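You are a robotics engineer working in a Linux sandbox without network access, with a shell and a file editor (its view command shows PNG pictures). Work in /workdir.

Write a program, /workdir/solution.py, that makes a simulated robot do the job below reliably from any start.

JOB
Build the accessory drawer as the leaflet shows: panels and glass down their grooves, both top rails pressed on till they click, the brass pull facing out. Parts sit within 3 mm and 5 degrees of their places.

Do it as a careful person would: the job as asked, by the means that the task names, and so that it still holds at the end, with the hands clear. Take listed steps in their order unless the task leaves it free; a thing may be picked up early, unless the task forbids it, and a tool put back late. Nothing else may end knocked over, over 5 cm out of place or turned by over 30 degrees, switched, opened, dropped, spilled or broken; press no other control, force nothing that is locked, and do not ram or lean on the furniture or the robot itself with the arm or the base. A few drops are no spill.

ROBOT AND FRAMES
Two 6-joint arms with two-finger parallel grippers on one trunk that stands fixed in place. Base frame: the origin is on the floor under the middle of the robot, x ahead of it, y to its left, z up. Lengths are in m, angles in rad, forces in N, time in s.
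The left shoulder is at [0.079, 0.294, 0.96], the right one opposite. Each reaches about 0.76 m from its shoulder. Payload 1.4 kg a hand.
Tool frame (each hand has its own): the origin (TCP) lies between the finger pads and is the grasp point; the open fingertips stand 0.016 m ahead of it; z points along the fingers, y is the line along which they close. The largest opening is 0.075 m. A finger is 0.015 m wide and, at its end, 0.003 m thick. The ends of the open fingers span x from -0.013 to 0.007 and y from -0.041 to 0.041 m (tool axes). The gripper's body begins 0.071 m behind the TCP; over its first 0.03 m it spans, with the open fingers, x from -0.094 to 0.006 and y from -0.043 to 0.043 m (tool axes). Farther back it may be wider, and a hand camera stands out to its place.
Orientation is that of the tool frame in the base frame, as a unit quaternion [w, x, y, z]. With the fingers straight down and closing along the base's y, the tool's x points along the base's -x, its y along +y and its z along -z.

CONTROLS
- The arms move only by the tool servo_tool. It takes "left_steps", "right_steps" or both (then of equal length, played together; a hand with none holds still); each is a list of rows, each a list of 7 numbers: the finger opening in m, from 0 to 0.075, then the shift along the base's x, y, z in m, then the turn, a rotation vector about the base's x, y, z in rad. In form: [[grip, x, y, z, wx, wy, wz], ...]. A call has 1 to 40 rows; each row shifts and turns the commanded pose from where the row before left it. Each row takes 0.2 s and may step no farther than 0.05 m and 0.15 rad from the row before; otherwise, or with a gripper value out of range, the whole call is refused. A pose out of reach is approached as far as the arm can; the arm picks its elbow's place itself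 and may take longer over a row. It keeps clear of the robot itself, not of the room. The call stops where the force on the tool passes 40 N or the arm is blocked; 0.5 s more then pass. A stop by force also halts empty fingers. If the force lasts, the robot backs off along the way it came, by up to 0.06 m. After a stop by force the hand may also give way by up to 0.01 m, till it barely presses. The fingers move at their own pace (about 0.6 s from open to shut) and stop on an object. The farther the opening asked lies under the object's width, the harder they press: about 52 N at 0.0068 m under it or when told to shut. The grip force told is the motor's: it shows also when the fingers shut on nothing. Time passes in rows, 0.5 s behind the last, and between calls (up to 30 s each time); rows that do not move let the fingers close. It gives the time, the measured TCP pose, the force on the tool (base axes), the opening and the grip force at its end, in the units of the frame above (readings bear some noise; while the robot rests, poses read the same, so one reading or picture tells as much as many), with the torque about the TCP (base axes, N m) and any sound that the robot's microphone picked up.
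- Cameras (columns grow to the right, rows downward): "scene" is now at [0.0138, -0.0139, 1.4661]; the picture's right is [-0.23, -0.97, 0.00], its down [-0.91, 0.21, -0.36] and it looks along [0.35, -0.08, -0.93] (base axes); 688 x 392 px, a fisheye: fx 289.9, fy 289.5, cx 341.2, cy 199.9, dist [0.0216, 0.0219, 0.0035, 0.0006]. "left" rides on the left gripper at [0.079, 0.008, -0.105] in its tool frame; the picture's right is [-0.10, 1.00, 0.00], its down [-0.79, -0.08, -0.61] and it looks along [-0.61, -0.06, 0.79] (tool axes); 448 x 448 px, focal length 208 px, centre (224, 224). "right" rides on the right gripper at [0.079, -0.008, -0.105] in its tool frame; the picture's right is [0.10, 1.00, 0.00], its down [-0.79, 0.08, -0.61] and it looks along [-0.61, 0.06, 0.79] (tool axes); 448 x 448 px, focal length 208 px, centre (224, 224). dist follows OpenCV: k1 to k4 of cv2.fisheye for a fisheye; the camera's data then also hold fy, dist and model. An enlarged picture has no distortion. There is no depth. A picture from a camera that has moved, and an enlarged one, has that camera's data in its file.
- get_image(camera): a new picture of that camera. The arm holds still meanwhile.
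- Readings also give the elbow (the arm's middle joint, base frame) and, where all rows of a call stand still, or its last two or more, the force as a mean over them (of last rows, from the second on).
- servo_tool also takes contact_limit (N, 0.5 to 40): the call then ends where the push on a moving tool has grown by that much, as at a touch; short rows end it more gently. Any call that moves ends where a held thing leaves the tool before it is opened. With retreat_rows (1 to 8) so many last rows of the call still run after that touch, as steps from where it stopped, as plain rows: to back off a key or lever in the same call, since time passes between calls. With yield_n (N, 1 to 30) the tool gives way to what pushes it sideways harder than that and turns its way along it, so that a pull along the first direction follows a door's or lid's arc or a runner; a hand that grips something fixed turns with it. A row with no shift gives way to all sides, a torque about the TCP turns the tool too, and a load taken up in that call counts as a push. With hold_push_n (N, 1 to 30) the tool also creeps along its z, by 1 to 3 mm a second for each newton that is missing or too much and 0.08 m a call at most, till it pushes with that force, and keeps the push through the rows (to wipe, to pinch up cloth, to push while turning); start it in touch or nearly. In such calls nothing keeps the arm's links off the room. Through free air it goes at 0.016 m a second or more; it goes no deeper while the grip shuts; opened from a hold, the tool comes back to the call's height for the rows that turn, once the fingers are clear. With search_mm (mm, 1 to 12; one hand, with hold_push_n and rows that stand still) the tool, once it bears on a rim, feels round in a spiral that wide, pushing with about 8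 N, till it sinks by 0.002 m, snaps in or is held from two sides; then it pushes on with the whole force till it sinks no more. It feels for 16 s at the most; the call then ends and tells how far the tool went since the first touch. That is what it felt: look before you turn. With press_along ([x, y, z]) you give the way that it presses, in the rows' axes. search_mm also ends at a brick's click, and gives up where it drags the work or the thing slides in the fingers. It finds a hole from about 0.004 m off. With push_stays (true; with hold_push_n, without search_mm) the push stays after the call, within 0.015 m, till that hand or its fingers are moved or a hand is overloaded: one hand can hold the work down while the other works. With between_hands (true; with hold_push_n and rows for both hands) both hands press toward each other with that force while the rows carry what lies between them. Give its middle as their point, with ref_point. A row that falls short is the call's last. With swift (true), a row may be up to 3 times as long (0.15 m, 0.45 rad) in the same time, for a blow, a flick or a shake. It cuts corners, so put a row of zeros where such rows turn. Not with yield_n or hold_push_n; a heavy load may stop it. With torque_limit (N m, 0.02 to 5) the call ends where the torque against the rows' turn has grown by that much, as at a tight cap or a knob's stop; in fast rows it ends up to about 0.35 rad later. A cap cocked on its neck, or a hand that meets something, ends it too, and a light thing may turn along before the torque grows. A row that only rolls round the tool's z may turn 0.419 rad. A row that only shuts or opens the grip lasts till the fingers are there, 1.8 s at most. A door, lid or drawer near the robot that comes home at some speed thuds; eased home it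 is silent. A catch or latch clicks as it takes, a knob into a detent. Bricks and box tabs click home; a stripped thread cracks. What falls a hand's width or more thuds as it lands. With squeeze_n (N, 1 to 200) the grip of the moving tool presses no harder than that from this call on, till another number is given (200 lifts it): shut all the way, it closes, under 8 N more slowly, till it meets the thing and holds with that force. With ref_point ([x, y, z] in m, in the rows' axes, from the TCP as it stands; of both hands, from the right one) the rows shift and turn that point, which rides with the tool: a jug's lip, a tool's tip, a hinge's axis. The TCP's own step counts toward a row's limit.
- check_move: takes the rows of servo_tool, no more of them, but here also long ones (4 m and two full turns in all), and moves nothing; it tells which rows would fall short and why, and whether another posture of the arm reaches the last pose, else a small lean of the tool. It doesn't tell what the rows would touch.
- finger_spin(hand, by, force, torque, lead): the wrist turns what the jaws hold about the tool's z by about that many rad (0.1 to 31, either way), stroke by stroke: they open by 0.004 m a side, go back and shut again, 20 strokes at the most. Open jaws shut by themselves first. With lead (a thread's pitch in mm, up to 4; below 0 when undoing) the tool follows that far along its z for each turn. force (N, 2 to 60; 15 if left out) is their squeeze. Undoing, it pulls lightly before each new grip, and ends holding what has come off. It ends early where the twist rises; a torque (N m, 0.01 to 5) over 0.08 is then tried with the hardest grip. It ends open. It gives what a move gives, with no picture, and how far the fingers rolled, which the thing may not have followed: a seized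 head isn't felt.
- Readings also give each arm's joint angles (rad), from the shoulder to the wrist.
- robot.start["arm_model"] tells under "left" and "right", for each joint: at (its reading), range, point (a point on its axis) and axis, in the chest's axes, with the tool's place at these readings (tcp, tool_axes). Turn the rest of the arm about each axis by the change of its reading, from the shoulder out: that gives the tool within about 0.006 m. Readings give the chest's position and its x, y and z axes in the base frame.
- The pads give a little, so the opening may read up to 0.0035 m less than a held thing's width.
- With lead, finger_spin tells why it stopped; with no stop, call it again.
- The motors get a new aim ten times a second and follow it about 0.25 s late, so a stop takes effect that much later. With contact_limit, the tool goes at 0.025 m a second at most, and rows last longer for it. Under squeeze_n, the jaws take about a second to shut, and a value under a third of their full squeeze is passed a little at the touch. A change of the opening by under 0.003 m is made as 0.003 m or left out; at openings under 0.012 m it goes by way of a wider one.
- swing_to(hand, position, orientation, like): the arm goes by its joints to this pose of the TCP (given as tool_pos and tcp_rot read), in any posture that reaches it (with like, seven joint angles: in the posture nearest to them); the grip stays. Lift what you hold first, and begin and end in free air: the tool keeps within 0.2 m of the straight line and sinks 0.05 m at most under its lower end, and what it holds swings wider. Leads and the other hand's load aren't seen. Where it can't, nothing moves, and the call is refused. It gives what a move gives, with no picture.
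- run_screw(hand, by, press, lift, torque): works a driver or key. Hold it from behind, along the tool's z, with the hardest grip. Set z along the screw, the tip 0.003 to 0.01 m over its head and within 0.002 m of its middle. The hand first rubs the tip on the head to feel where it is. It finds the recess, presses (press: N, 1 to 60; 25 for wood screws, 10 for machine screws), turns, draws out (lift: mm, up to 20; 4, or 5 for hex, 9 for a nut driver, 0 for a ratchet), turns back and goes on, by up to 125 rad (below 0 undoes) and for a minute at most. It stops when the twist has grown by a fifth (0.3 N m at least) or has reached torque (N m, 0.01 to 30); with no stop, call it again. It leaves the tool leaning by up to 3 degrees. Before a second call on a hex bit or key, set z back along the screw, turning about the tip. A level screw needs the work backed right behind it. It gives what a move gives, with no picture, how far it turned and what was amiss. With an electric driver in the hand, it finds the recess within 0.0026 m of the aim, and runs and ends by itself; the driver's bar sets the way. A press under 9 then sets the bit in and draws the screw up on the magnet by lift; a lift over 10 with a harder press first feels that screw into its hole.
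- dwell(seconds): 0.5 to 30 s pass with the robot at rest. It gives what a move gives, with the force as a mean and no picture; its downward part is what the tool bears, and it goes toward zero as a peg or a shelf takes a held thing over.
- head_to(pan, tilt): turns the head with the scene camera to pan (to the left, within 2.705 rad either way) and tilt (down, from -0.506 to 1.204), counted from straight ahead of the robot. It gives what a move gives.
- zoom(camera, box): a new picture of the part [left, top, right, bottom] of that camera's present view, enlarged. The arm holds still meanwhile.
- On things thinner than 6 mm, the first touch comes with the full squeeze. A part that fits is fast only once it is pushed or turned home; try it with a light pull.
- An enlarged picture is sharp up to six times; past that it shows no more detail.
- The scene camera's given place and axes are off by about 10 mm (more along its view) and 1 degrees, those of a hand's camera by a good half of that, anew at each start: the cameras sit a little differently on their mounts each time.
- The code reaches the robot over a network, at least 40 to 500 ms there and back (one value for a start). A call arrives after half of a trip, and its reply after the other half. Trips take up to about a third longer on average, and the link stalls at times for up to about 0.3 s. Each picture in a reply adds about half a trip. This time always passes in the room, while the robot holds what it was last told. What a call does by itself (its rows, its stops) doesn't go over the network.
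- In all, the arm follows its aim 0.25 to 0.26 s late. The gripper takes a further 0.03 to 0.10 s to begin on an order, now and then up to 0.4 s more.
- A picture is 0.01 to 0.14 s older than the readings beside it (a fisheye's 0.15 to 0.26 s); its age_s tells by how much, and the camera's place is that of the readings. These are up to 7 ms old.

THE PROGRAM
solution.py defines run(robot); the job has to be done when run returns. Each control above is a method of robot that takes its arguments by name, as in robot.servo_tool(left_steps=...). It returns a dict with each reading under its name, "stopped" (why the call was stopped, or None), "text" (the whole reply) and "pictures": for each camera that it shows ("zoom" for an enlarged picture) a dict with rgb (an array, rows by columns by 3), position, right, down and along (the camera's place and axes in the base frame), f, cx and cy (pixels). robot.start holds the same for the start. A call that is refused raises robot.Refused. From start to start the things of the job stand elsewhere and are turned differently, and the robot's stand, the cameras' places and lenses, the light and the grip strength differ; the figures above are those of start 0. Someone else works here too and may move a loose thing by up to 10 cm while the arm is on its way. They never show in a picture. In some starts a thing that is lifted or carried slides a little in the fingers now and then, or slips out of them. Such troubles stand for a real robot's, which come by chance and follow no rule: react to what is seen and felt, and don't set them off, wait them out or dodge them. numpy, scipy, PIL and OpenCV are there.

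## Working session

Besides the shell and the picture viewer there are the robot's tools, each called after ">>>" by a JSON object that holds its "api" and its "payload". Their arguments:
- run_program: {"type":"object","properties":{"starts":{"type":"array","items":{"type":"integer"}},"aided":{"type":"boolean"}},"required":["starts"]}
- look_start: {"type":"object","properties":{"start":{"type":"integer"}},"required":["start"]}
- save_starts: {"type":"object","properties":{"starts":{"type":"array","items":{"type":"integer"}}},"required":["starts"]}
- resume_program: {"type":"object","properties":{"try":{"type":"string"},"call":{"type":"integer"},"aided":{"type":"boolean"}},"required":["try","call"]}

Start 0 reads:
time_s: 0.0
left_tool_pos: [0.3435, 0.1941, 0.9718]
left_tcp_rot: [-0.003, -0.001, 1.0, 0.002]
left_contact_force: [-0.2, -0.2, 0.0]
left_wrist_torque: [-0.01, -0.01, -0.03]
left_opening: 0.0751
left_grip_force: 0.1
left_joint angles: [0.312, 0.281, 0.0, 1.536, 1.33, 1.573, 0.316]
left_elbow: [0.1489, 0.2709, 1.2139]
right_tool_pos: [0.287, -0.4229, 0.9706]
right_tcp_rot: [-0.001, 0.0, 1.0, -0.007]
right_contact_force: [0.0, -0.1, -0.5]
right_wrist_torque: [-0.04, 0.02, 0.03]
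right_opening: 0.0751
right_grip_force: 0.1
right_joint angles: [-0.419, 0.094, 0.0, 1.765, 1.279, 1.583, -0.419]
right_elbow: [0.1009, -0.3181, 1.2229]
chest position: [0.0, 0.0, 0.9598]
chest axes: [[1.0, 0.0004, 0.0], [-0.0004, 1.0, 0.0], [0.0, 0.0, 1.0]]
head pan, tilt: [-0.229, 1.201]
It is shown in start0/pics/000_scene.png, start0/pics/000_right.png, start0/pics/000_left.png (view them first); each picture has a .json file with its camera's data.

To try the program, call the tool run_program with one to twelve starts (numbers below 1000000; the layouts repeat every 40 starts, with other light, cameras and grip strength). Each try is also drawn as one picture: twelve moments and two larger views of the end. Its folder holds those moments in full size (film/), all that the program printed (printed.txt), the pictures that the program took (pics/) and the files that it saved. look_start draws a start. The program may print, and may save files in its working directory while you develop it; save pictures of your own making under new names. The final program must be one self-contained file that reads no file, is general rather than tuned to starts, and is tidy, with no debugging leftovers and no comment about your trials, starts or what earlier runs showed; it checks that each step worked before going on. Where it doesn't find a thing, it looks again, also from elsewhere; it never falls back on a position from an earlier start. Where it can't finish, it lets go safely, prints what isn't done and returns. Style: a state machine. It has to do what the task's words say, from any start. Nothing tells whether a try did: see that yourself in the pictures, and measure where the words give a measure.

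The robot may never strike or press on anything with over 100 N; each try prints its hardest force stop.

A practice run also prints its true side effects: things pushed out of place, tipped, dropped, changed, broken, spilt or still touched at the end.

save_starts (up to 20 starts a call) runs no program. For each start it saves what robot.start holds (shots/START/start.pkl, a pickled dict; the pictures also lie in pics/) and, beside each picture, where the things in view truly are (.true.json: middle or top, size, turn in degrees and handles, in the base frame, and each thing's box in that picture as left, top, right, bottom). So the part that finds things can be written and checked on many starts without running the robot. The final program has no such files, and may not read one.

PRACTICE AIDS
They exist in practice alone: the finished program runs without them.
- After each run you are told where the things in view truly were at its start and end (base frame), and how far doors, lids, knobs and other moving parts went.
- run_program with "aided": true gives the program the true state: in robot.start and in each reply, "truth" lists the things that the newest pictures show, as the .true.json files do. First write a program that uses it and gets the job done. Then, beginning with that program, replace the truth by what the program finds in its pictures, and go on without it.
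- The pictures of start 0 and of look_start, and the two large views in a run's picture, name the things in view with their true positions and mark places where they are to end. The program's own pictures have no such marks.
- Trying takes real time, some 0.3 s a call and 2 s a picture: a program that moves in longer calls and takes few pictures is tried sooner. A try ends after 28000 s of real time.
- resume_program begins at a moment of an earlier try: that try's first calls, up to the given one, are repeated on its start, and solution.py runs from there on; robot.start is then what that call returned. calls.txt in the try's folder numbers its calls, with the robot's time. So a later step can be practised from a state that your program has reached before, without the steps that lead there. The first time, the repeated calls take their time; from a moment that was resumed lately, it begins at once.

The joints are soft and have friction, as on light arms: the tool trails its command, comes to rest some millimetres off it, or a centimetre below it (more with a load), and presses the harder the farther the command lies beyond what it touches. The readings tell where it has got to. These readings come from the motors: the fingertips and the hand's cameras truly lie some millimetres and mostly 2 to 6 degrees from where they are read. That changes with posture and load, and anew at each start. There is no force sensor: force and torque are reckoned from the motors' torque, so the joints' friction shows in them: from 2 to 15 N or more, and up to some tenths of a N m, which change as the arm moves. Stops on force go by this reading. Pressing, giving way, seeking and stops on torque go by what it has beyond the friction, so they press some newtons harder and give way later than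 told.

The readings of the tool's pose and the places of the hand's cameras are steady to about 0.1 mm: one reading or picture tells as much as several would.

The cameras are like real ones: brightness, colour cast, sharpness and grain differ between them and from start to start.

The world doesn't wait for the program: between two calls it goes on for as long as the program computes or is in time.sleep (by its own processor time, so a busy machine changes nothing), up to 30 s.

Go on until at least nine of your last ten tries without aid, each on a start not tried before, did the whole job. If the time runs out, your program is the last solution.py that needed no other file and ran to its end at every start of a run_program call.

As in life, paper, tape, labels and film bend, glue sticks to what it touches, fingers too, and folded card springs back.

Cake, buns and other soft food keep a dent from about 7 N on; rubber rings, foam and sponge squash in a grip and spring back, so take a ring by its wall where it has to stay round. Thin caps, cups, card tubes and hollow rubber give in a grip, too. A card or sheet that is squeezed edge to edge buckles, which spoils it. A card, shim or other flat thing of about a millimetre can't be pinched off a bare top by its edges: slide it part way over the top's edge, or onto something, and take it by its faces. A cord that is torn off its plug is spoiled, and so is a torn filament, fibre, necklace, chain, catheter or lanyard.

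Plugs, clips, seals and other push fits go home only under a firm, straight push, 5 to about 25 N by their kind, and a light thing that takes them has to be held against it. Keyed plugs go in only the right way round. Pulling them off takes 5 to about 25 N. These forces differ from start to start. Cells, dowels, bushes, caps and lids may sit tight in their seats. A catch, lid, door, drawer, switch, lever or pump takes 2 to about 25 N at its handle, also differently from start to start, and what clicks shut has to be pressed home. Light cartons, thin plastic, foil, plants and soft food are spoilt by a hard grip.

```bash
cd /workdir; ls -laR . | head -50; cat start0/pics/*.json; nproc; free -g; python3 -c "import cv2, scipy, numpy; print(cv2.__version__, scipy.__version__, numpy.__version__)"; pip list 2>/dev/null
```

```text
.:
total 16
drwxr-xr-x  4 agent agent 4096 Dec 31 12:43 .
drwxr-xr-x 22 root  root  4096 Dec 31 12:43 ..
drwxr-xr-x  2 agent agent 4096 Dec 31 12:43 pics
drwxr-xr-x  3 agent agent 4096 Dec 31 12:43 start0

./pics:
total 8
drwxr-xr-x 2 agent agent 4096 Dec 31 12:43 .
drwxr-xr-x 4 agent agent 4096 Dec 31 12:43 ..

./start0:
total 12
drwxr-xr-x 3 agent agent 4096 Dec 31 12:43 .
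drwxr-xr-x 4 agent agent 4096 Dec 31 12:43 ..
drwxr-xr-x 2 agent agent 4096 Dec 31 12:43 pics

./start0/pics:
total 1040
drwxr-xr-x 2 agent agent   4096 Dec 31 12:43 .
drwxr-xr-x 3 agent agent   4096 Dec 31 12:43 ..
-rw-r--r-- 1 agent agent    197 Jan  1  1970 000_left.json
-rw-r--r-- 1 agent agent 311320 Jan  1  1970 000_left.png
-rw-r--r-- 1 agent agent    200 Jan  1  1970 000_right.json
-rw-r--r-- 1 agent agent 306168 Jan  1  1970 000_right.png
-rw-r--r-- 1 agent agent    272 Jan  1  1970 000_scene.json
-rw-r--r-- 1 agent agent 421874 Jan  1  1970 000_scene.png
{"position": [0.2646, 0.201, 1.0776], "right": [0.0952, 0.9955, 0.0027], "down": [0.7903, -0.0772, 0.6079], "along": [0.6053, -0.0557, -0.794], "f": 207.9, "cx": 224.0, "cy": 224.0, "age_s": 0.128}{"position": [0.2086, -0.4299, 1.0747], "right": [-0.0971, 0.9952, -0.0126], "down": [0.7889, 0.0847, 0.6087], "along": [0.6068, 0.0491, -0.7933], "f": 207.9, "cx": 224.0, "cy": 224.0, "age_s": 0.107}{"position": [0.0138, -0.0139, 1.4661], "right": [-0.2262, -0.9741, 0.0], "down": [-0.9079, 0.2108, -0.3624], "along": [0.353, -0.082, -0.932], "f": 289.9, "cx": 341.2, "cy": 199.9, "fy": 289.5, "dist": [0.0216, 0.0219, 0.0035, 0.0006], "model": "fisheye", "age_s": 0.208}2
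               total        used        free      shared  buff/cache   available
Mem:               3           0           3           0           0           3
Swap:              0           0           0
4.12.0 1.16.1 2.3.5
```

View /workdir/start0/pics/000_scene.png

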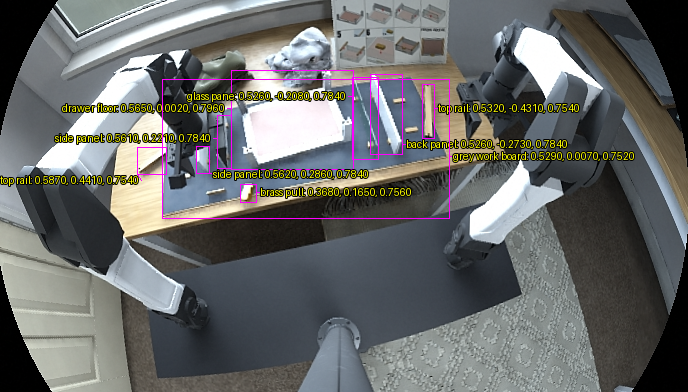

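View /workdir/start0/pics/000_right.png

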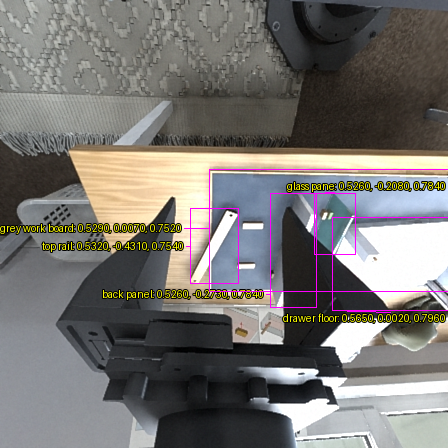

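View /workdir/start0/pics/000_left.png

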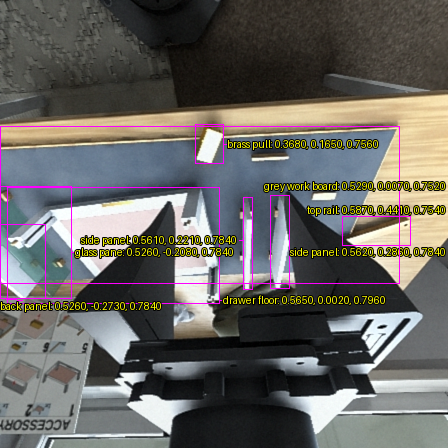

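>>> {"api": "save_starts", "payload": {"starts": [0,1,2,3,4,5,6,7,8,9,10,11,12,13,14,15,16,17,18,19]}}

```text
shots/0: start.pkl, pics/000_scene.true.json, pics/000_right.true.json, pics/000_left.true.json
shots/1: start.pkl, pics/000_scene.true.json, pics/000_right.true.json, pics/000_left.true.json
shots/2: start.pkl, pics/000_scene.true.json, pics/000_right.true.json, pics/000_left.true.json
shots/3: start.pkl, pics/000_scene.true.json, pics/000_right.true.json, pics/000_left.true.json
shots/4: start.pkl, pics/000_scene.true.json, pics/000_right.true.json, pics/000_left.true.json
shots/5: start.pkl, pics/000_scene.true.json, pics/000_right.true.json, pics/000_left.true.json
shots/6: start.pkl, pics/000_scene.true.json, pics/000_right.true.json, pics/000_left.true.json
shots/7: start.pkl, pics/000_scene.true.json, pics/000_right.true.json, pics/000_left.true.json
shots/8: start.pkl, pics/000_scene.true.json, pics/000_right.true.json, pics/000_left.true.json
shots/9: start.pkl, pics/000_scene.true.json, pics/000_right.true.json, pics/000_left.true.json
shots/10: start.pkl, pics/000_scene.true.json, pics/000_right.true.json, pics/000_left.true.json
shots/11: start.pkl, pics/000_scene.true.json, pics/000_right.true.json, pics/000_left.true.json
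shots/12: start.pkl, pics/000_scene.true.json, pics/000_right.true.json, pics/000_left.true.json
shots/13: start.pkl, pics/000_scene.true.json, pics/000_right.true.json, pics/000_left.true.json
shots/14: start.pkl, pics/000_scene.true.json, pics/000_right.true.json, pics/000_left.true.json
shots/15: start.pkl, pics/000_scene.true.json, pics/000_right.true.json, pics/000_left.true.json
shots/16: start.pkl, pics/000_scene.true.json, pics/000_right.true.json, pics/000_left.true.json
shots/17: start.pkl, pics/000_scene.true.json, pics/000_right.true.json, pics/000_left.true.json
shots/18: start.pkl, pics/000_scene.true.json, pics/000_right.true.json, pics/000_left.true.json
shots/19: start.pkl, pics/000_scene.true.json, pics/000_right.true.json, pics/000_left.true.json
```

>>> {"api": "look_start", "payload": {"start": 0}}

```text
time_s: 0.0
left_tool_pos: [0.3435, 0.1941, 0.9718]
left_tcp_rot: [-0.003, -0.001, 1.0, 0.002]
left_contact_force: [-0.2, -0.2, 0.0]
left_wrist_torque: [-0.01, -0.01, -0.03]
left_opening: 0.0751
left_grip_force: 0.1
left_joint angles: [0.312, 0.281, 0.0, 1.536, 1.33, 1.573, 0.316]
left_elbow: [0.1489, 0.2709, 1.2139]
right_tool_pos: [0.287, -0.4229, 0.9706]
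right_tcp_rot: [-0.001, 0.0, 1.0, -0.007]
right_contact_force: [0.0, -0.1, -0.5]
right_wrist_torque: [-0.04, 0.02, 0.03]
right_opening: 0.0751
right_grip_force: 0.1
right_joint angles: [-0.419, 0.094, 0.0, 1.765, 1.279, 1.583, -0.419]
right_elbow: [0.1009, -0.3181, 1.2229]
chest position: [0.0, 0.0, 0.9598]
chest axes: [[1.0, 0.0004, 0.0], [-0.0004, 1.0, 0.0], [0.0, 0.0, 1.0]]
head pan, tilt: [-0.229, 1.201]
pictures: runs/002_start0/pics/000_scene.png, runs/002_start0/pics/000_right.png, runs/002_start0/pics/000_left.png
```

```bash
cd /workdir; ls -la . pics; which gcc g++ python3; python3 --version; python3 -c "import matplotlib; print(matplotlib.__version__)"
```

```text
.:
total 24
drwxr-xr-x  6 agent agent 4096 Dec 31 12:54 .
drwxr-xr-x 22 root  root  4096 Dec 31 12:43 ..
drwxr-xr-x  2 agent agent 4096 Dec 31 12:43 pics
drwxr-xr-x  3 agent agent 4096 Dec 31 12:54 runs
drwxr-xr-x 22 agent agent 4096 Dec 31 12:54 shots
drwxr-xr-x  3 agent agent 4096 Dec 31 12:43 start0

pics:
total 8
drwxr-xr-x 2 agent agent 4096 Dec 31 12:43 .
drwxr-xr-x 6 agent agent 4096 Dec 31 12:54 ..
/bin/python3
Python 3.13.15which: no gcc in (/usr/local/sbin:/usr/local/bin:/usr/sbin:/usr/bin:/sbin:/bin)
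which: no g++ in (/usr/local/sbin:/usr/local/bin:/usr/sbin:/usr/bin:/sbin:/bin)
Traceback (most recent call last):
  File "<string>", line 1, in <module>
    import matplotlib; print(matplotlib.__version__)
    ^^^^^^^^^^^^^^^^^
ModuleNotFoundError: No module named 'matplotlib'
```

```bash
cd /workdir; cat shots/0/pics/000_scene.true.json; echo; python3 -c "
import pickle
d=pickle.load(open('shots/0/start.pkl','rb'))
for k,v in d.items():
    if k!='pictures': print(k, v)
print({k:{a:(b if a!='rgb' else b.shape) for a,b in v.items()} for k,v in d['pictures'].items()})
"; ls shots/0/pics
```

```text
{"time_s": 0.0, "things": [{"name": "drawer floor", "centre": [0.565, 0.002, 0.796], "size": [0.3, 0.22, 0.097], "yaw": -85.0, "tilt": 0, "foot_top_z": [0.748, 0.845], "box": [231, 70, 353, 169]}, {"name": "side panel", "centre": [0.561, 0.221, 0.784], "size": [0.008, 0.186, 0.071], "yaw": -91.0, "tilt": 0, "foot_top_z": [0.748, 0.819], "box": [217, 115, 231, 168]}, {"name": "side panel", "centre": [0.562, 0.286, 0.784], "size": [0.008, 0.186, 0.071], "yaw": -91.0, "tilt": 0, "foot_top_z": [0.748, 0.819], "box": [196, 146, 209, 173]}, {"name": "back panel", "centre": [0.526, -0.273, 0.784], "size": [0.266, 0.008, 0.071], "yaw": -1.0, "tilt": 0, "foot_top_z": [0.748, 0.819], "box": [370, 74, 402, 154]}, {"name": "glass pane", "centre": [0.526, -0.208, 0.784], "size": [0.266, 0.004, 0.071], "yaw": -1.0, "tilt": 0, "foot_top_z": [0.748, 0.819], "box": [352, 77, 378, 159]}, {"name": "brass pull", "centre": [0.368, 0.165, 0.756], "size": [0.048, 0.025, 0.018], "yaw": 153.0, "tilt": 16, "foot_top_z": [0.744, 0.768], "box": [240, 184, 256, 202]}, {"name": "top rail", "centre": [0.587, 0.441, 0.754], "size": [0.022, 0.22, 0.012], "yaw": -157.0, "tilt": 0, "foot_top_z": [0.748, 0.76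], "box": [137, 147, 166, 174]}, {"name": "top rail", "centre": [0.532, -0.431, 0.754], "size": [0.022, 0.22, 0.012], "yaw": 68.0, "tilt": 0, "foot_top_z": [0.748, 0.76], "box": [422, 84, 434, 138]}, {"name": "grey work board", "centre": [0.529, 0.007, 0.752], "size": [0.88, 0.34, 0.024], "yaw": -91.0, "tilt": 0, "foot_top_z": [0.74, 0.764], "box": [162, 79, 449, 218]}]}
stopped None
text time_s: 0.0
left_tool_pos: [0.3435, 0.1941, 0.9718]
left_tcp_rot: [-0.003, -0.001, 1.0, 0.002]
left_contact_force: [-0.2, -0.2, 0.0]
left_wrist_torque: [-0.01, -0.01, -0.03]
left_opening: 0.0751
left_grip_force: 0.1
left_joint angles: [0.312, 0.281, 0.0, 1.536, 1.33, 1.573, 0.316]
left_elbow: [0.1489, 0.2709, 1.2139]
right_tool_pos: [0.287, -0.4229, 0.9706]
right_tcp_rot: [-0.001, 0.0, 1.0, -0.007]
right_contact_force: [0.0, -0.1, -0.5]
right_wrist_torque: [-0.04, 0.02, 0.03]
right_opening: 0.0751
right_grip_force: 0.1
right_joint angles: [-0.419, 0.094, 0.0, 1.765, 1.279, 1.583, -0.419]
right_elbow: [0.1009, -0.3181, 1.2229]
chest position: [0.0, 0.0, 0.9598]
chest axes: [[1.0, 0.0004, 0.0], [-0.0004, 1.0, 0.0], [0.0, 0.0, 1.0]]
head pan, tilt: [-0.229, 1.201]
time_s 0.0
left_tool_pos [0.3435, 0.1941, 0.9718]
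left_tcp_rot [-0.003, -0.001, 1.0, 0.002]
left_contact_force [-0.2, -0.2, 0.0]
left_wrist_torque [-0.01, -0.01, -0.03]
left_opening 0.0751
left_grip_force 0.1
left_joint angles [0.312, 0.281, 0.0, 1.536, 1.33, 1.573, 0.316]
left_elbow [0.1489, 0.2709, 1.2139]
right_tool_pos [0.287, -0.4229, 0.9706]
right_tcp_rot [-0.001, 0.0, 1.0, -0.007]
right_contact_force [0.0, -0.1, -0.5]
right_wrist_torque [-0.04, 0.02, 0.03]
right_opening 0.0751
right_grip_force 0.1
right_joint angles [-0.419, 0.094, 0.0, 1.765, 1.279, 1.583, -0.419]
right_elbow [0.1009, -0.3181, 1.2229]
chest position [0.0, 0.0, 0.9598]
chest axes [[1.0, 0.0004, 0.0], [-0.0004, 1.0, 0.0], [0.0, 0.0, 1.0]]
head pan, tilt [-0.229, 1.201]
arm_model {'left': {'at': [0.31311, 0.28187, 0.0, 1.53572, 1.32959, 1.57254, 0.31503], 'range': [[-2.58309, 3.01942], [-1.53589, 2.05949], [0.0, 0.0], [0.03491, 3.05433], [-1.53589, 1.53589], [0.03491, 3.10669], [-2.05949, 2.05949]], 'point': [[0.06, 0.3, -0.0409], [0.079, 0.2938, 0.0], [0.079, 0.2938, 0.0], [0.1489, 0.2712, 0.2536], [0.3888, 0.1935, 0.2519], [0.426, 0.1815, 0.1777], [0.3883, 0.1937, 0.1426]], 'axis': [[0.0, 0.0, -1.0], [0.3081, 0.9514, 0.0], [0.0, 0.0, 0.0], [0.3081, 0.9514, 0.0], [0.3081, 0.9514, 0.0], [0.9513, -0.3081, -0.0055], [0.0047, -0.0033, 1.0]], 'slides': [False, False, False, False, False, False, False], 'tcp': [0.3437, 0.1941, 0.0118], 'tool_axes': [[-1.0, -0.0019, 0.0047], [-0.0019, 1.0, 0.0033], [-0.0047, 0.0033, -1.0]]}, 'right': {'at': [-0.41923, 0.09355, 0.0, 1.7654, 1.2795, 1.58371, -0.41853], 'range': [[-2.58309, 3.01942], [-1.53589, 2.05949], [0.0, 0.0], [0.03491, 3.05433], [-1.53589, 1.53589], [0.03491, 3.10669], [-2.05949, 2.05949]], 'point': [[0.06, -0.3, -0.0409], [0.0783, -0.3081, 0.0], [0.0783, -0.3081, 0.0], [0.1008, -0.3182, 0.2628], [0.3309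, -0.4207, 0.2507], [0.3672, -0.4369, 0.1769], [0.3311, -0.4213, 0.1414]], 'axis': [[0.0, 0.0, 1.0], [0.407, 0.9134, 0.0], [0.0, 0.0, 0.0], [0.407, 0.9134, 0.0], [0.407, 0.9134, 0.0], [-0.9134, 0.407, -0.0032], [-0.0024, -0.0131, -0.9999]], 'slides': [False, False, False, False, False, False, False], 'tcp': [0.2868, -0.423, 0.0106], 'tool_axes': [[-1.0, 0.0007, 0.0024], [0.0007, 0.9999, -0.0131], [-0.0024, -0.0131, -0.9999]]}}
{'scene': {'position': array([ 0.0138, -0.0139,  1.4661]), 'right': array([-0.2262, -0.9741,  0.    ]), 'down': array([-0.9079,  0.2108, -0.3624]), 'along': array([ 0.353, -0.082, -0.932]), 'f': 289.9, 'cx': 341.2, 'cy': 199.9, 'fy': 289.5, 'dist': array([0.0216, 0.0219, 0.0035, 0.0006]), 'model': 'fisheye', 'age_s': 0.208, 'rgb': (392, 688, 3)}, 'right': {'position': array([ 0.2086, -0.4299,  1.0747]), 'right': array([-0.0971,  0.9952, -0.0126]), 'down': array([0.7889, 0.0847, 0.6087]), 'along': array([ 0.6068,  0.0491, -0.7933]), 'f': 207.9, 'cx': 224.0, 'cy': 224.0, 'age_s': 0.107, 'rgb': (448, 448, 3)}, 'left': {'position': array([0.2646, 0.201 , 1.0776]), 'right': array([0.0952, 0.9955, 0.0027]), 'down': array([ 0.7903, -0.0772,  0.6079]), 'along': array([ 0.6053, -0.0557, -0.794 ]), 'f': 207.9, 'cx': 224.0, 'cy': 224.0, 'age_s': 0.128, 'rgb': (448, 448, 3)}}
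000_left.json
000_left.png
000_left.true.json
000_right.json
000_right.png
000_right.true.json
000_scene.json
000_scene.png
000_scene.true.json
```

>>> {"api": "save_starts", "payload": {"starts": [20,21,22,23,24,25,26,27,28,29,30,31,32,33,34,35,36,37,38,39]}}

```text
shots/20: start.pkl, pics/000_scene.true.json, pics/000_right.true.json, pics/000_left.true.json
shots/21: start.pkl, pics/000_scene.true.json, pics/000_right.true.json, pics/000_left.true.json
shots/22: start.pkl, pics/000_scene.true.json, pics/000_right.true.json, pics/000_left.true.json
shots/23: start.pkl, pics/000_scene.true.json, pics/000_right.true.json, pics/000_left.true.json
shots/24: start.pkl, pics/000_scene.true.json, pics/000_right.true.json, pics/000_left.true.json
shots/25: start.pkl, pics/000_scene.true.json, pics/000_right.true.json, pics/000_left.true.json
shots/26: start.pkl, pics/000_scene.true.json, pics/000_right.true.json, pics/000_left.true.json
shots/27: start.pkl, pics/000_scene.true.json, pics/000_right.true.json, pics/000_left.true.json
shots/28: start.pkl, pics/000_scene.true.json, pics/000_right.true.json, pics/000_left.true.json
shots/29: start.pkl, pics/000_scene.true.json, pics/000_right.true.json, pics/000_left.true.json
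shots/30: start.pkl, pics/000_scene.true.json, pics/000_right.true.json, pics/000_left.true.json
shots/31: start.pkl, pics/000_scene.true.json, pics/000_right.true.json, pics/000_left.true.json
shots/32: start.pkl, pics/000_scene.true.json, pics/000_right.true.json, pics/000_left.true.json
shots/33: start.pkl, pics/000_scene.true.json, pics/000_right.true.json, pics/000_left.true.json
shots/34: start.pkl, pics/000_scene.true.json, pics/000_right.true.json, pics/000_left.true.json
shots/35: start.pkl, pics/000_scene.true.json, pics/000_right.true.json, pics/000_left.true.json
shots/36: start.pkl, pics/000_scene.true.json, pics/000_right.true.json, pics/000_left.true.json
shots/37: start.pkl, pics/000_scene.true.json, pics/000_right.true.json, pics/000_left.true.json
shots/38: start.pkl, pics/000_scene.true.json, pics/000_right.true.json, pics/000_left.true.json
shots/39: start.pkl, pics/000_scene.true.json, pics/000_right.true.json, pics/000_left.true.json
```

```bash
cd /workdir; cat > /tmp/lst.py <<'E'
import json,pickle
for s in range(40):
    T={}
    for c in ('scene','left','right'):
        for t in json.load(open(f'shots/{s}/pics/000_{c}.true.json'))['things']:
            T[(t['name'],tuple(t['centre']))]=t
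    d=pickle.load(open(f'shots/{s}/start.pkl','rb'))
    print(s, d['left_tool_pos'], d['right_tool_pos'], d['head pan, tilt'], d['chest position'])
    if s<8:
      for k in sorted(T):
        t=T[k]; print('   ',t['name'],t['centre'],t['size'],t['yaw'],t['tilt'],t['foot_top_z'])
    else:
      print('   ', ' | '.join(f"{t['name'][:5]} {t['centre'][0]:.2f},{t['centre'][1]:.2f},{t['yaw']:.0f}" for k,t in sorted(T.items())))
E
python3 /tmp/lst.py
python3 - <<'E'
from PIL import Image
for g in range(2):
    W=Image.new('RGB',(688*3,392*4))
    for i in range(12):
        W.paste(Image.open(f'/workdir/shots/{g*12+i}/pics/000_scene.png'),(688*(i%3),392*(i//3)))
    W.save(f'/tmp/m{g}.png')
E
```

```text
0 [0.3435, 0.1941, 0.9718] [0.287, -0.4229, 0.9706] [-0.229, 1.201] [0.0, 0.0, 0.9598]
    back panel [0.526, -0.273, 0.784] [0.266, 0.008, 0.071] -1.0 0 [0.748, 0.819]
    brass pull [0.368, 0.165, 0.756] [0.048, 0.025, 0.018] 153.0 16 [0.744, 0.768]
    drawer floor [0.565, 0.002, 0.796] [0.3, 0.22, 0.097] -85.0 0 [0.748, 0.845]
    glass pane [0.526, -0.208, 0.784] [0.266, 0.004, 0.071] -1.0 0 [0.748, 0.819]
    grey work board [0.529, 0.007, 0.752] [0.88, 0.34, 0.024] -91.0 0 [0.74, 0.764]
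    side panel [0.561, 0.221, 0.784] [0.008, 0.186, 0.071] -91.0 0 [0.748, 0.819]
    side panel [0.562, 0.286, 0.784] [0.008, 0.186, 0.071] -91.0 0 [0.748, 0.819]
    top rail [0.532, -0.431, 0.754] [0.022, 0.22, 0.012] 68.0 0 [0.748, 0.76]
    top rail [0.587, 0.441, 0.754] [0.022, 0.22, 0.012] -157.0 0 [0.748, 0.76]
1 [0.295, 0.1558, 0.9726] [0.2783, -0.438, 0.9709] [-0.302, 1.101] [0.0001, 0.0001, 0.9602]
    back panel [0.437, -0.314, 0.784] [0.266, 0.008, 0.071] 1.0 0 [0.748, 0.819]
    brass pull [0.256, -0.067, 0.755] [0.048, 0.025, 0.018] -118.0 34 [0.737, 0.772]
    drawer floor [0.478, -0.057, 0.796] [0.3, 0.22, 0.097] -87.0 0 [0.748, 0.845]
    glass pane [0.436, -0.249, 0.784] [0.266, 0.004, 0.071] 1.0 0 [0.748, 0.819]
    grey work board [0.432, -0.034, 0.752] [0.88, 0.34, 0.024] -89.0 0 [0.74, 0.764]
    side panel [0.457, 0.246, 0.784] [0.008, 0.186, 0.071] -89.0 0 [0.748, 0.819]
    side panel [0.458, 0.181, 0.784] [0.008, 0.186, 0.071] -89.0 0 [0.748, 0.819]
    top rail [0.423, 0.38, 0.757] [0.022, 0.22, 0.012] 125.0 7 [0.743, 0.772]
    top rail [0.444, -0.435, 0.759] [0.022, 0.22, 0.012] 61.0 7 [0.745, 0.773]
2 [0.3414, 0.1978, 0.9717] [0.276, -0.4413, 0.9686] [-0.216, 1.122] [-0.0001, -0.0001, 0.9599]
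    back panel [0.416, -0.322, 0.784] [0.266, 0.008, 0.071] -1.0 0 [0.748, 0.819]
    brass pull [0.32, 0.222, 0.756] [0.048, 0.025, 0.018] -78.0 16 [0.744, 0.768]
    drawer floor [0.423, -0.042, 0.796] [0.3, 0.22, 0.097] -91.0 0 [0.748, 0.845]
    glass pane [0.418, -0.257, 0.784] [0.266, 0.004, 0.071] -1.0 0 [0.748, 0.819]
    grey work board [0.423, -0.042, 0.752] [0.88, 0.34, 0.024] -91.0 0 [0.74, 0.764]
    side panel [0.458, 0.172, 0.784] [0.008, 0.186, 0.071] -91.0 0 [0.748, 0.819]
    side panel [0.46, 0.237, 0.784] [0.008, 0.186, 0.071] -91.0 0 [0.748, 0.819]
    top rail [0.44, 0.322, 0.762] [0.022, 0.22, 0.012] 76.0 0 [0.756, 0.768]
    top rail [0.446, -0.467, 0.756] [0.022, 0.22, 0.012] -121.0 7 [0.742, 0.77]
3 [0.2563, 0.0912, 1.0078] [0.3401, -0.1994, 0.9713] [-0.354, 0.766] [0.0, -0.0, 0.9599]
    back panel [0.422, -0.421, 0.784] [0.266, 0.008, 0.071] -1.0 0 [0.748, 0.819]
    brass pull [0.269, -0.2, 0.756] [0.048, 0.025, 0.018] -47.0 16 [0.744, 0.768]
    drawer floor [0.425, -0.141, 0.796] [0.3, 0.22, 0.097] -91.0 0 [0.748, 0.845]
    glass pane [0.423, -0.356, 0.784] [0.266, 0.004, 0.071] -1.0 0 [0.748, 0.819]
    grey work board [0.425, -0.141, 0.752] [0.88, 0.34, 0.024] -91.0 0 [0.74, 0.764]
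    side panel [0.457, 0.074, 0.784] [0.008, 0.186, 0.071] -91.0 0 [0.748, 0.819]
    side panel [0.458, 0.139, 0.784] [0.008, 0.186, 0.071] -91.0 0 [0.748, 0.819]
    top rail [0.386, -0.567, 0.754] [0.022, 0.22, 0.012] 62.0 0 [0.748, 0.76]
    top rail [0.426, 0.286, 0.756] [0.022, 0.22, 0.012] 124.0 7 [0.741, 0.77]Traceback (most recent call last):
  File "/tmp/lst.py", line 11, in <module>
    t=T[k]; print('   ',t['name'],t['centre'],t['size'],t['yaw'],t['tilt'],t['foot_top_z'])
                                              ~^^^^^^^^
KeyError: 'size'
```

View /tmp/m0.png

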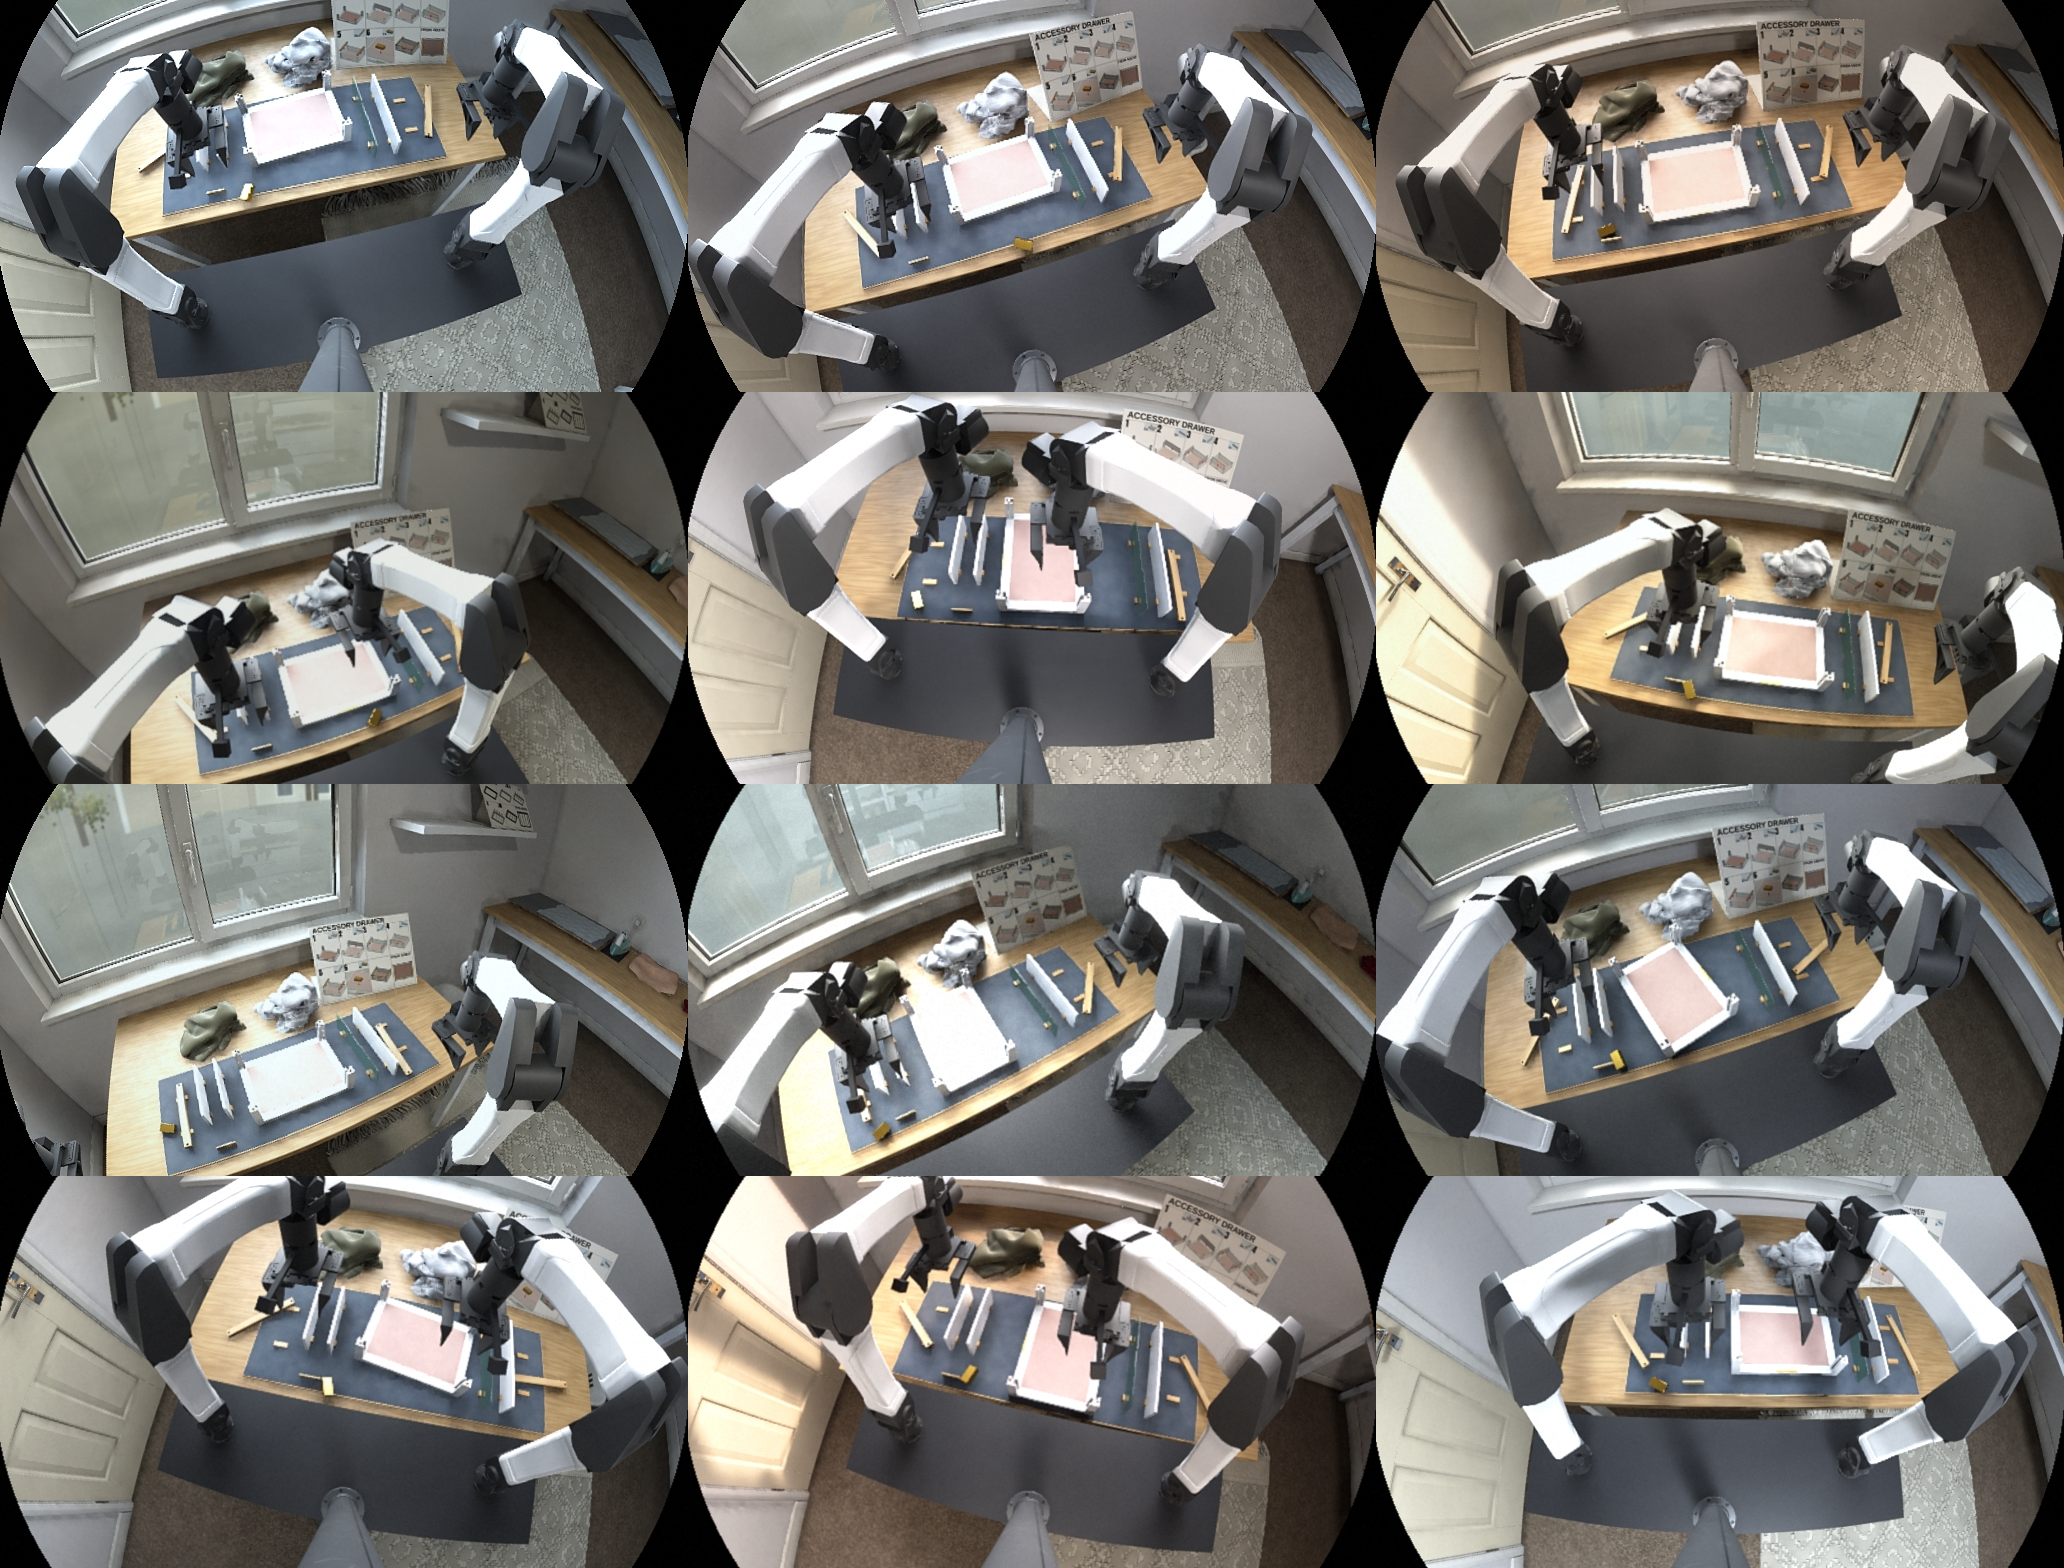

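```bash
cd /workdir; cat > /tmp/lst.py <<'E'
import json,pickle,numpy as np
for s in range(40):
    T={}
    for c in ('scene','left','right'):
        for t in json.load(open(f'shots/{s}/pics/000_{c}.true.json'))['things']:
            if 'size' not in t: 
                if s==4: print(t)
                continue
            T[(t['name'],tuple(t['centre']))]=t
    b=[t for t in T.values() if t['name'].startswith('grey')][0]
    a=np.radians(b['yaw']+90); R=np.array([[np.cos(a),np.sin(a)],[-np.sin(a),np.cos(a)]])
    def rel(t): 
        p=R@(np.array(t['centre'][:2])-b['centre'][:2]); return f"{p[0]*1000:.0f},{p[1]*1000:.0f},{(t['yaw']-b['yaw']+180)%360-180:.0f}"+(f",t{t['tilt']}" if t['tilt'] else '')
    print(s,'B',b['centre'][:2],b['yaw'],' '.join(f"{t['name'][:2]}:{rel(t)}" for k,t in sorted(T.items()) if t is not b))
E
python3 /tmp/lst.py
```

```text
0 B [0.529, 0.007] -91.0 ba:2,-280,90 br:-164,155,-116,t16 dr:36,-4,6 gl:1,-215,90 si:28,215,0 si:28,280,0 to:11,-438,159 to:50,435,-66
1 B [0.432, -0.034] -89.0 ba:0,-280,90 br:-177,-30,-29,t34 dr:46,-24,2 gl:0,-215,90 si:30,280,0 si:30,215,0 to:-2,414,-146,t7 to:5,-401,150,t7
2 B [0.423, -0.042] -91.0 ba:-2,-280,90 br:-108,262,13,t16 dr:0,0,0 gl:-1,-215,90 si:31,215,0 si:32,280,0 to:11,364,167 to:30,-425,-30,t7
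3 B [0.425, -0.141] -91.0 ba:2,-280,90 br:-155,-62,44,t16 dr:0,0,0 gl:2,-215,90 si:28,216,0 si:28,281,0 to:-32,-427,153 to:-6,427,-145,t7
4 B [0.369, -0.075] -89.0 ba:-3,-280,90 br:-116,381,114,t16 dr:21,47,-90 gl:-3,-215,90 si:32,280,0 si:32,215,0 to:-38,-339,0 to:53,433,-23
5 B [0.429, -0.092] -91.0 ba:1,-280,90 br:-159,207,-63,t4 dr:0,0,0 gl:1,-215,90 si:30,216,0 si:29,281,0 to:31,-359,-14 to:23,411,126,t7Traceback (most recent call last):
  File "/tmp/lst.py", line 10, in <module>
    b=[t for t in T.values() if t['name'].startswith('grey')][0]
      ~~~~~~~~~~~~~~~~~~~~~~~~~~~~~~~~~~~~~~~~~~~~~~~~~~~~~~~^^^
IndexError: list index out of range
```

```bash
cd /workdir; cat shots/6/pics/000_scene.true.json; echo; echo;  cat shots/4/pics/000_*.true.json
```

```text
{"time_s": 0.0, "things": [{"name": "drawer floor", "centre": [0.54, -0.123, 0.796], "size": [0.3, 0.22, 0.097], "yaw": -90.0, "tilt": 0, "foot_top_z": [0.748, 0.845], "box": [230, 234, 355, 345]}, {"name": "side panel", "centre": [0.569, 0.092, 0.784], "size": [0.008, 0.186, 0.071], "yaw": -90.0, "tilt": 0, "foot_top_z": [0.748, 0.819], "box": [212, 274, 234, 337]}, {"name": "side panel", "centre": [0.569, 0.157, 0.784], "size": [0.008, 0.186, 0.071], "yaw": -90.0, "tilt": 0, "foot_top_z": [0.748, 0.819], "box": [193, 281, 213, 343]}, {"name": "back panel", "centre": [0.54, -0.403, 0.784], "size": [0.266, 0.008, 0.071], "yaw": 0.0, "tilt": 0, "foot_top_z": [0.748, 0.819], "box": [352, 223, 400, 293]}, {"name": "glass pane", "centre": [0.54, -0.338, 0.784], "size": [0.266, 0.004, 0.071], "yaw": 0.0, "tilt": 0, "foot_top_z": [0.748, 0.819], "box": [337, 229, 380, 300]}, {"name": "brass pull", "centre": [0.51, 0.288, 0.756], "size": [0.048, 0.025, 0.018], "yaw": -113.0, "tilt": 16, "foot_top_z": [0.744, 0.768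], "box": [158, 338, 179, 351]}, {"name": "top rail", "centre": [0.539, 0.232, 0.762], "size": [0.022, 0.22, 0.012], "yaw": -90.0, "tilt": 0, "foot_top_z": [0.756, 0.768], "box": [175, 298, 194, 366]}, {"name": "top rail", "centre": [0.493, -0.452, 0.76], "size": [0.022, 0.22, 0.012], "yaw": -95.0, "tilt": 19, "foot_top_z": [0.748, 0.772], "box": [374, 239, 414, 293]}]}

{"time_s": 0.0, "things": [{"name": "drawer floor", "centre": [0.389, -0.028, 0.796], "size": [0.3, 0.22, 0.097], "yaw": -179.0, "tilt": 0, "foot_top_z": [0.748, 0.845], "box": [0, 89, 208, 279]}, {"name": "side panel", "centre": [0.397, 0.141, 0.784], "size": [0.008, 0.186, 0.071], "yaw": -89.0, "tilt": 0, "foot_top_z": [0.748, 0.819], "box": [213, 131, 233, 242]}, {"name": "side panel", "centre": [0.396, 0.206, 0.784], "size": [0.008, 0.186, 0.071], "yaw": -89.0, "tilt": 0, "foot_top_z": [0.748, 0.819], "box": [254, 125, 267, 238]}, {"name": "back panel", "centre": [0.371, -0.355, 0.784], "size": [0.266, 0.008, 0.071], "yaw": 1.0, "tilt": 0, "foot_top_z": [0.748, 0.819], "box": [14, 238, 26, 256]}, {"name": "glass pane", "centre": [0.37, -0.29, 0.784], "size": [0.266, 0.004, 0.071], "yaw": 1.0, "tilt": 0, "foot_top_z": [0.748, 0.819], "box": [8, 198, 51, 268]}, {"name": "brass pull", "centre": [0.246, 0.304, 0.756], "size": [0.048, 0.025, 0.018], "yaw": 25.0, "tilt": 16, "foot_top_z": [0.744, 0.768], "box": [314, 46, 343, 96]}, {"name": "top rail", "centre": [0.414, 0.359, 0.754], "size": [0.022, 0.22, 0.012], "yaw": -112.0, "tilt": 0, "foot_top_z": [0.748, 0.76], "box": [306, 112, 391, 225]}, {"name": "top rail", "centre": [0.337, -0.415, 0.762], "size": [0.022, 0.22, 0.012], "yaw": -89.0, "tilt": 0, "foot_top_z": [0.756, 0.768]}, {"name": "grey work board", "centre": [0.369, -0.075, 0.752], "size": [0.88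, 0.34, 0.024], "yaw": -89.0, "tilt": 0, "foot_top_z": [0.74, 0.764], "box": [0, 14, 381, 259]}]}{"time_s": 0.0, "things": [{"name": "drawer floor", "centre": [0.389, -0.028, 0.796], "size": [0.3, 0.22, 0.097], "yaw": -179.0, "tilt": 0, "foot_top_z": [0.748, 0.845], "box": [145, 110, 335, 297]}, {"name": "side panel", "centre": [0.397, 0.141, 0.784], "size": [0.008, 0.186, 0.071], "yaw": -89.0, "tilt": 0, "foot_top_z": [0.748, 0.819], "box": [298, 177, 348, 251]}, {"name": "side panel", "centre": [0.396, 0.206, 0.784], "size": [0.008, 0.186, 0.071], "yaw": -89.0, "tilt": 0, "foot_top_z": [0.748, 0.819], "box": [318, 181, 387, 271]}, {"name": "back panel", "centre": [0.371, -0.355, 0.784], "size": [0.266, 0.008, 0.071], "yaw": 1.0, "tilt": 0, "foot_top_z": [0.748, 0.819], "box": [0, 95, 59, 262]}, {"name": "glass pane", "centre": [0.37, -0.29, 0.784], "size": [0.266, 0.004, 0.071], "yaw": 1.0, "tilt": 0, "foot_top_z": [0.748, 0.819], "box": [0, 87, 92, 265]}, {"name": "brass pull", "centre": [0.246, 0.304, 0.756], "size": [0.048, 0.025, 0.018], "yaw": 25.0, "tilt": 16, "foot_top_z": [0.744, 0.768], "box": [420, 142, 448, 176]}, {"name": "top rail", "centre": [0.414, 0.359, 0.754], "size": [0.022, 0.22, 0.012], "yaw": -112.0, "tilt": 0, "foot_top_z": [0.748, 0.76], "box": [352, 195, 448, 270]}, {"name": "top rail", "centre": [0.337, -0.415, 0.762], "size": [0.022, 0.22, 0.012], "yaw": -89.0, "tilt": 0, "foot_top_z": [0.756, 0.768]}, {"name": "grey work board", "centre": [0.369, -0.075, 0.752], "size": [0.88, 0.34, 0.024], "yaw": -89.0, "tilt": 0, "foot_top_z": [0.74, 0.764], "box": [0, 45, 448, 271]}]}{"time_s": 0.0, "things": [{"name": "drawer floor", "centre": [0.389, -0.028, 0.796], "size": [0.3, 0.22, 0.097], "yaw": -179.0, "tilt": 0, "foot_top_z": [0.748, 0.845], "box":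 [308, 106, 402, 222]}, {"name": "side panel", "centre": [0.397, 0.141, 0.784], "size": [0.008, 0.186, 0.071], "yaw": -89.0, "tilt": 0, "foot_top_z": [0.748, 0.819], "box": [285, 122, 301, 194]}, {"name": "side panel", "centre": [0.396, 0.206, 0.784], "size": [0.008, 0.186, 0.071], "yaw": -89.0, "tilt": 0, "foot_top_z": [0.748, 0.819], "box": [260, 124, 279, 192]}, {"name": "back panel", "centre": [0.371, -0.355, 0.784], "size": [0.266, 0.008, 0.071], "yaw": 1.0, "tilt": 0, "foot_top_z": [0.748, 0.819], "box": [458, 130, 483, 226]}, {"name": "glass pane", "centre": [0.37, -0.29, 0.784], "size": [0.266, 0.004, 0.071], "yaw": 1.0, "tilt": 0, "foot_top_z": [0.748, 0.819], "box": [440, 129, 460, 225]}, {"name": "brass pull", "centre": [0.246, 0.304, 0.756], "size": [0.048, 0.025, 0.018], "yaw": 25.0, "tilt": 16, "foot_top_z": [0.744, 0.768], "box": [223, 199, 236, 220]}, {"name": "top rail", "centre": [0.414, 0.359, 0.754], "size": [0.022, 0.22, 0.012], "yaw": -112.0, "tilt": 0, "foot_top_z": [0.748, 0.76], "box": [201, 141, 239, 188]}, {"name": "top rail", "centre": [0.337, -0.415, 0.762], "size": [0.022, 0.22, 0.012], "yaw": -89.0, "tilt": 0, "foot_top_z": [0.756, 0.768], "box": [479, 158, 497, 230]}, {"name": "grey work board", "centre": [0.369, -0.075, 0.752], "size": [0.88, 0.34, 0.024], "yaw": -89.0, "tilt": 0, "foot_top_z": [0.74, 0.764], "box": [209, 127, 513, 241]}]}
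```

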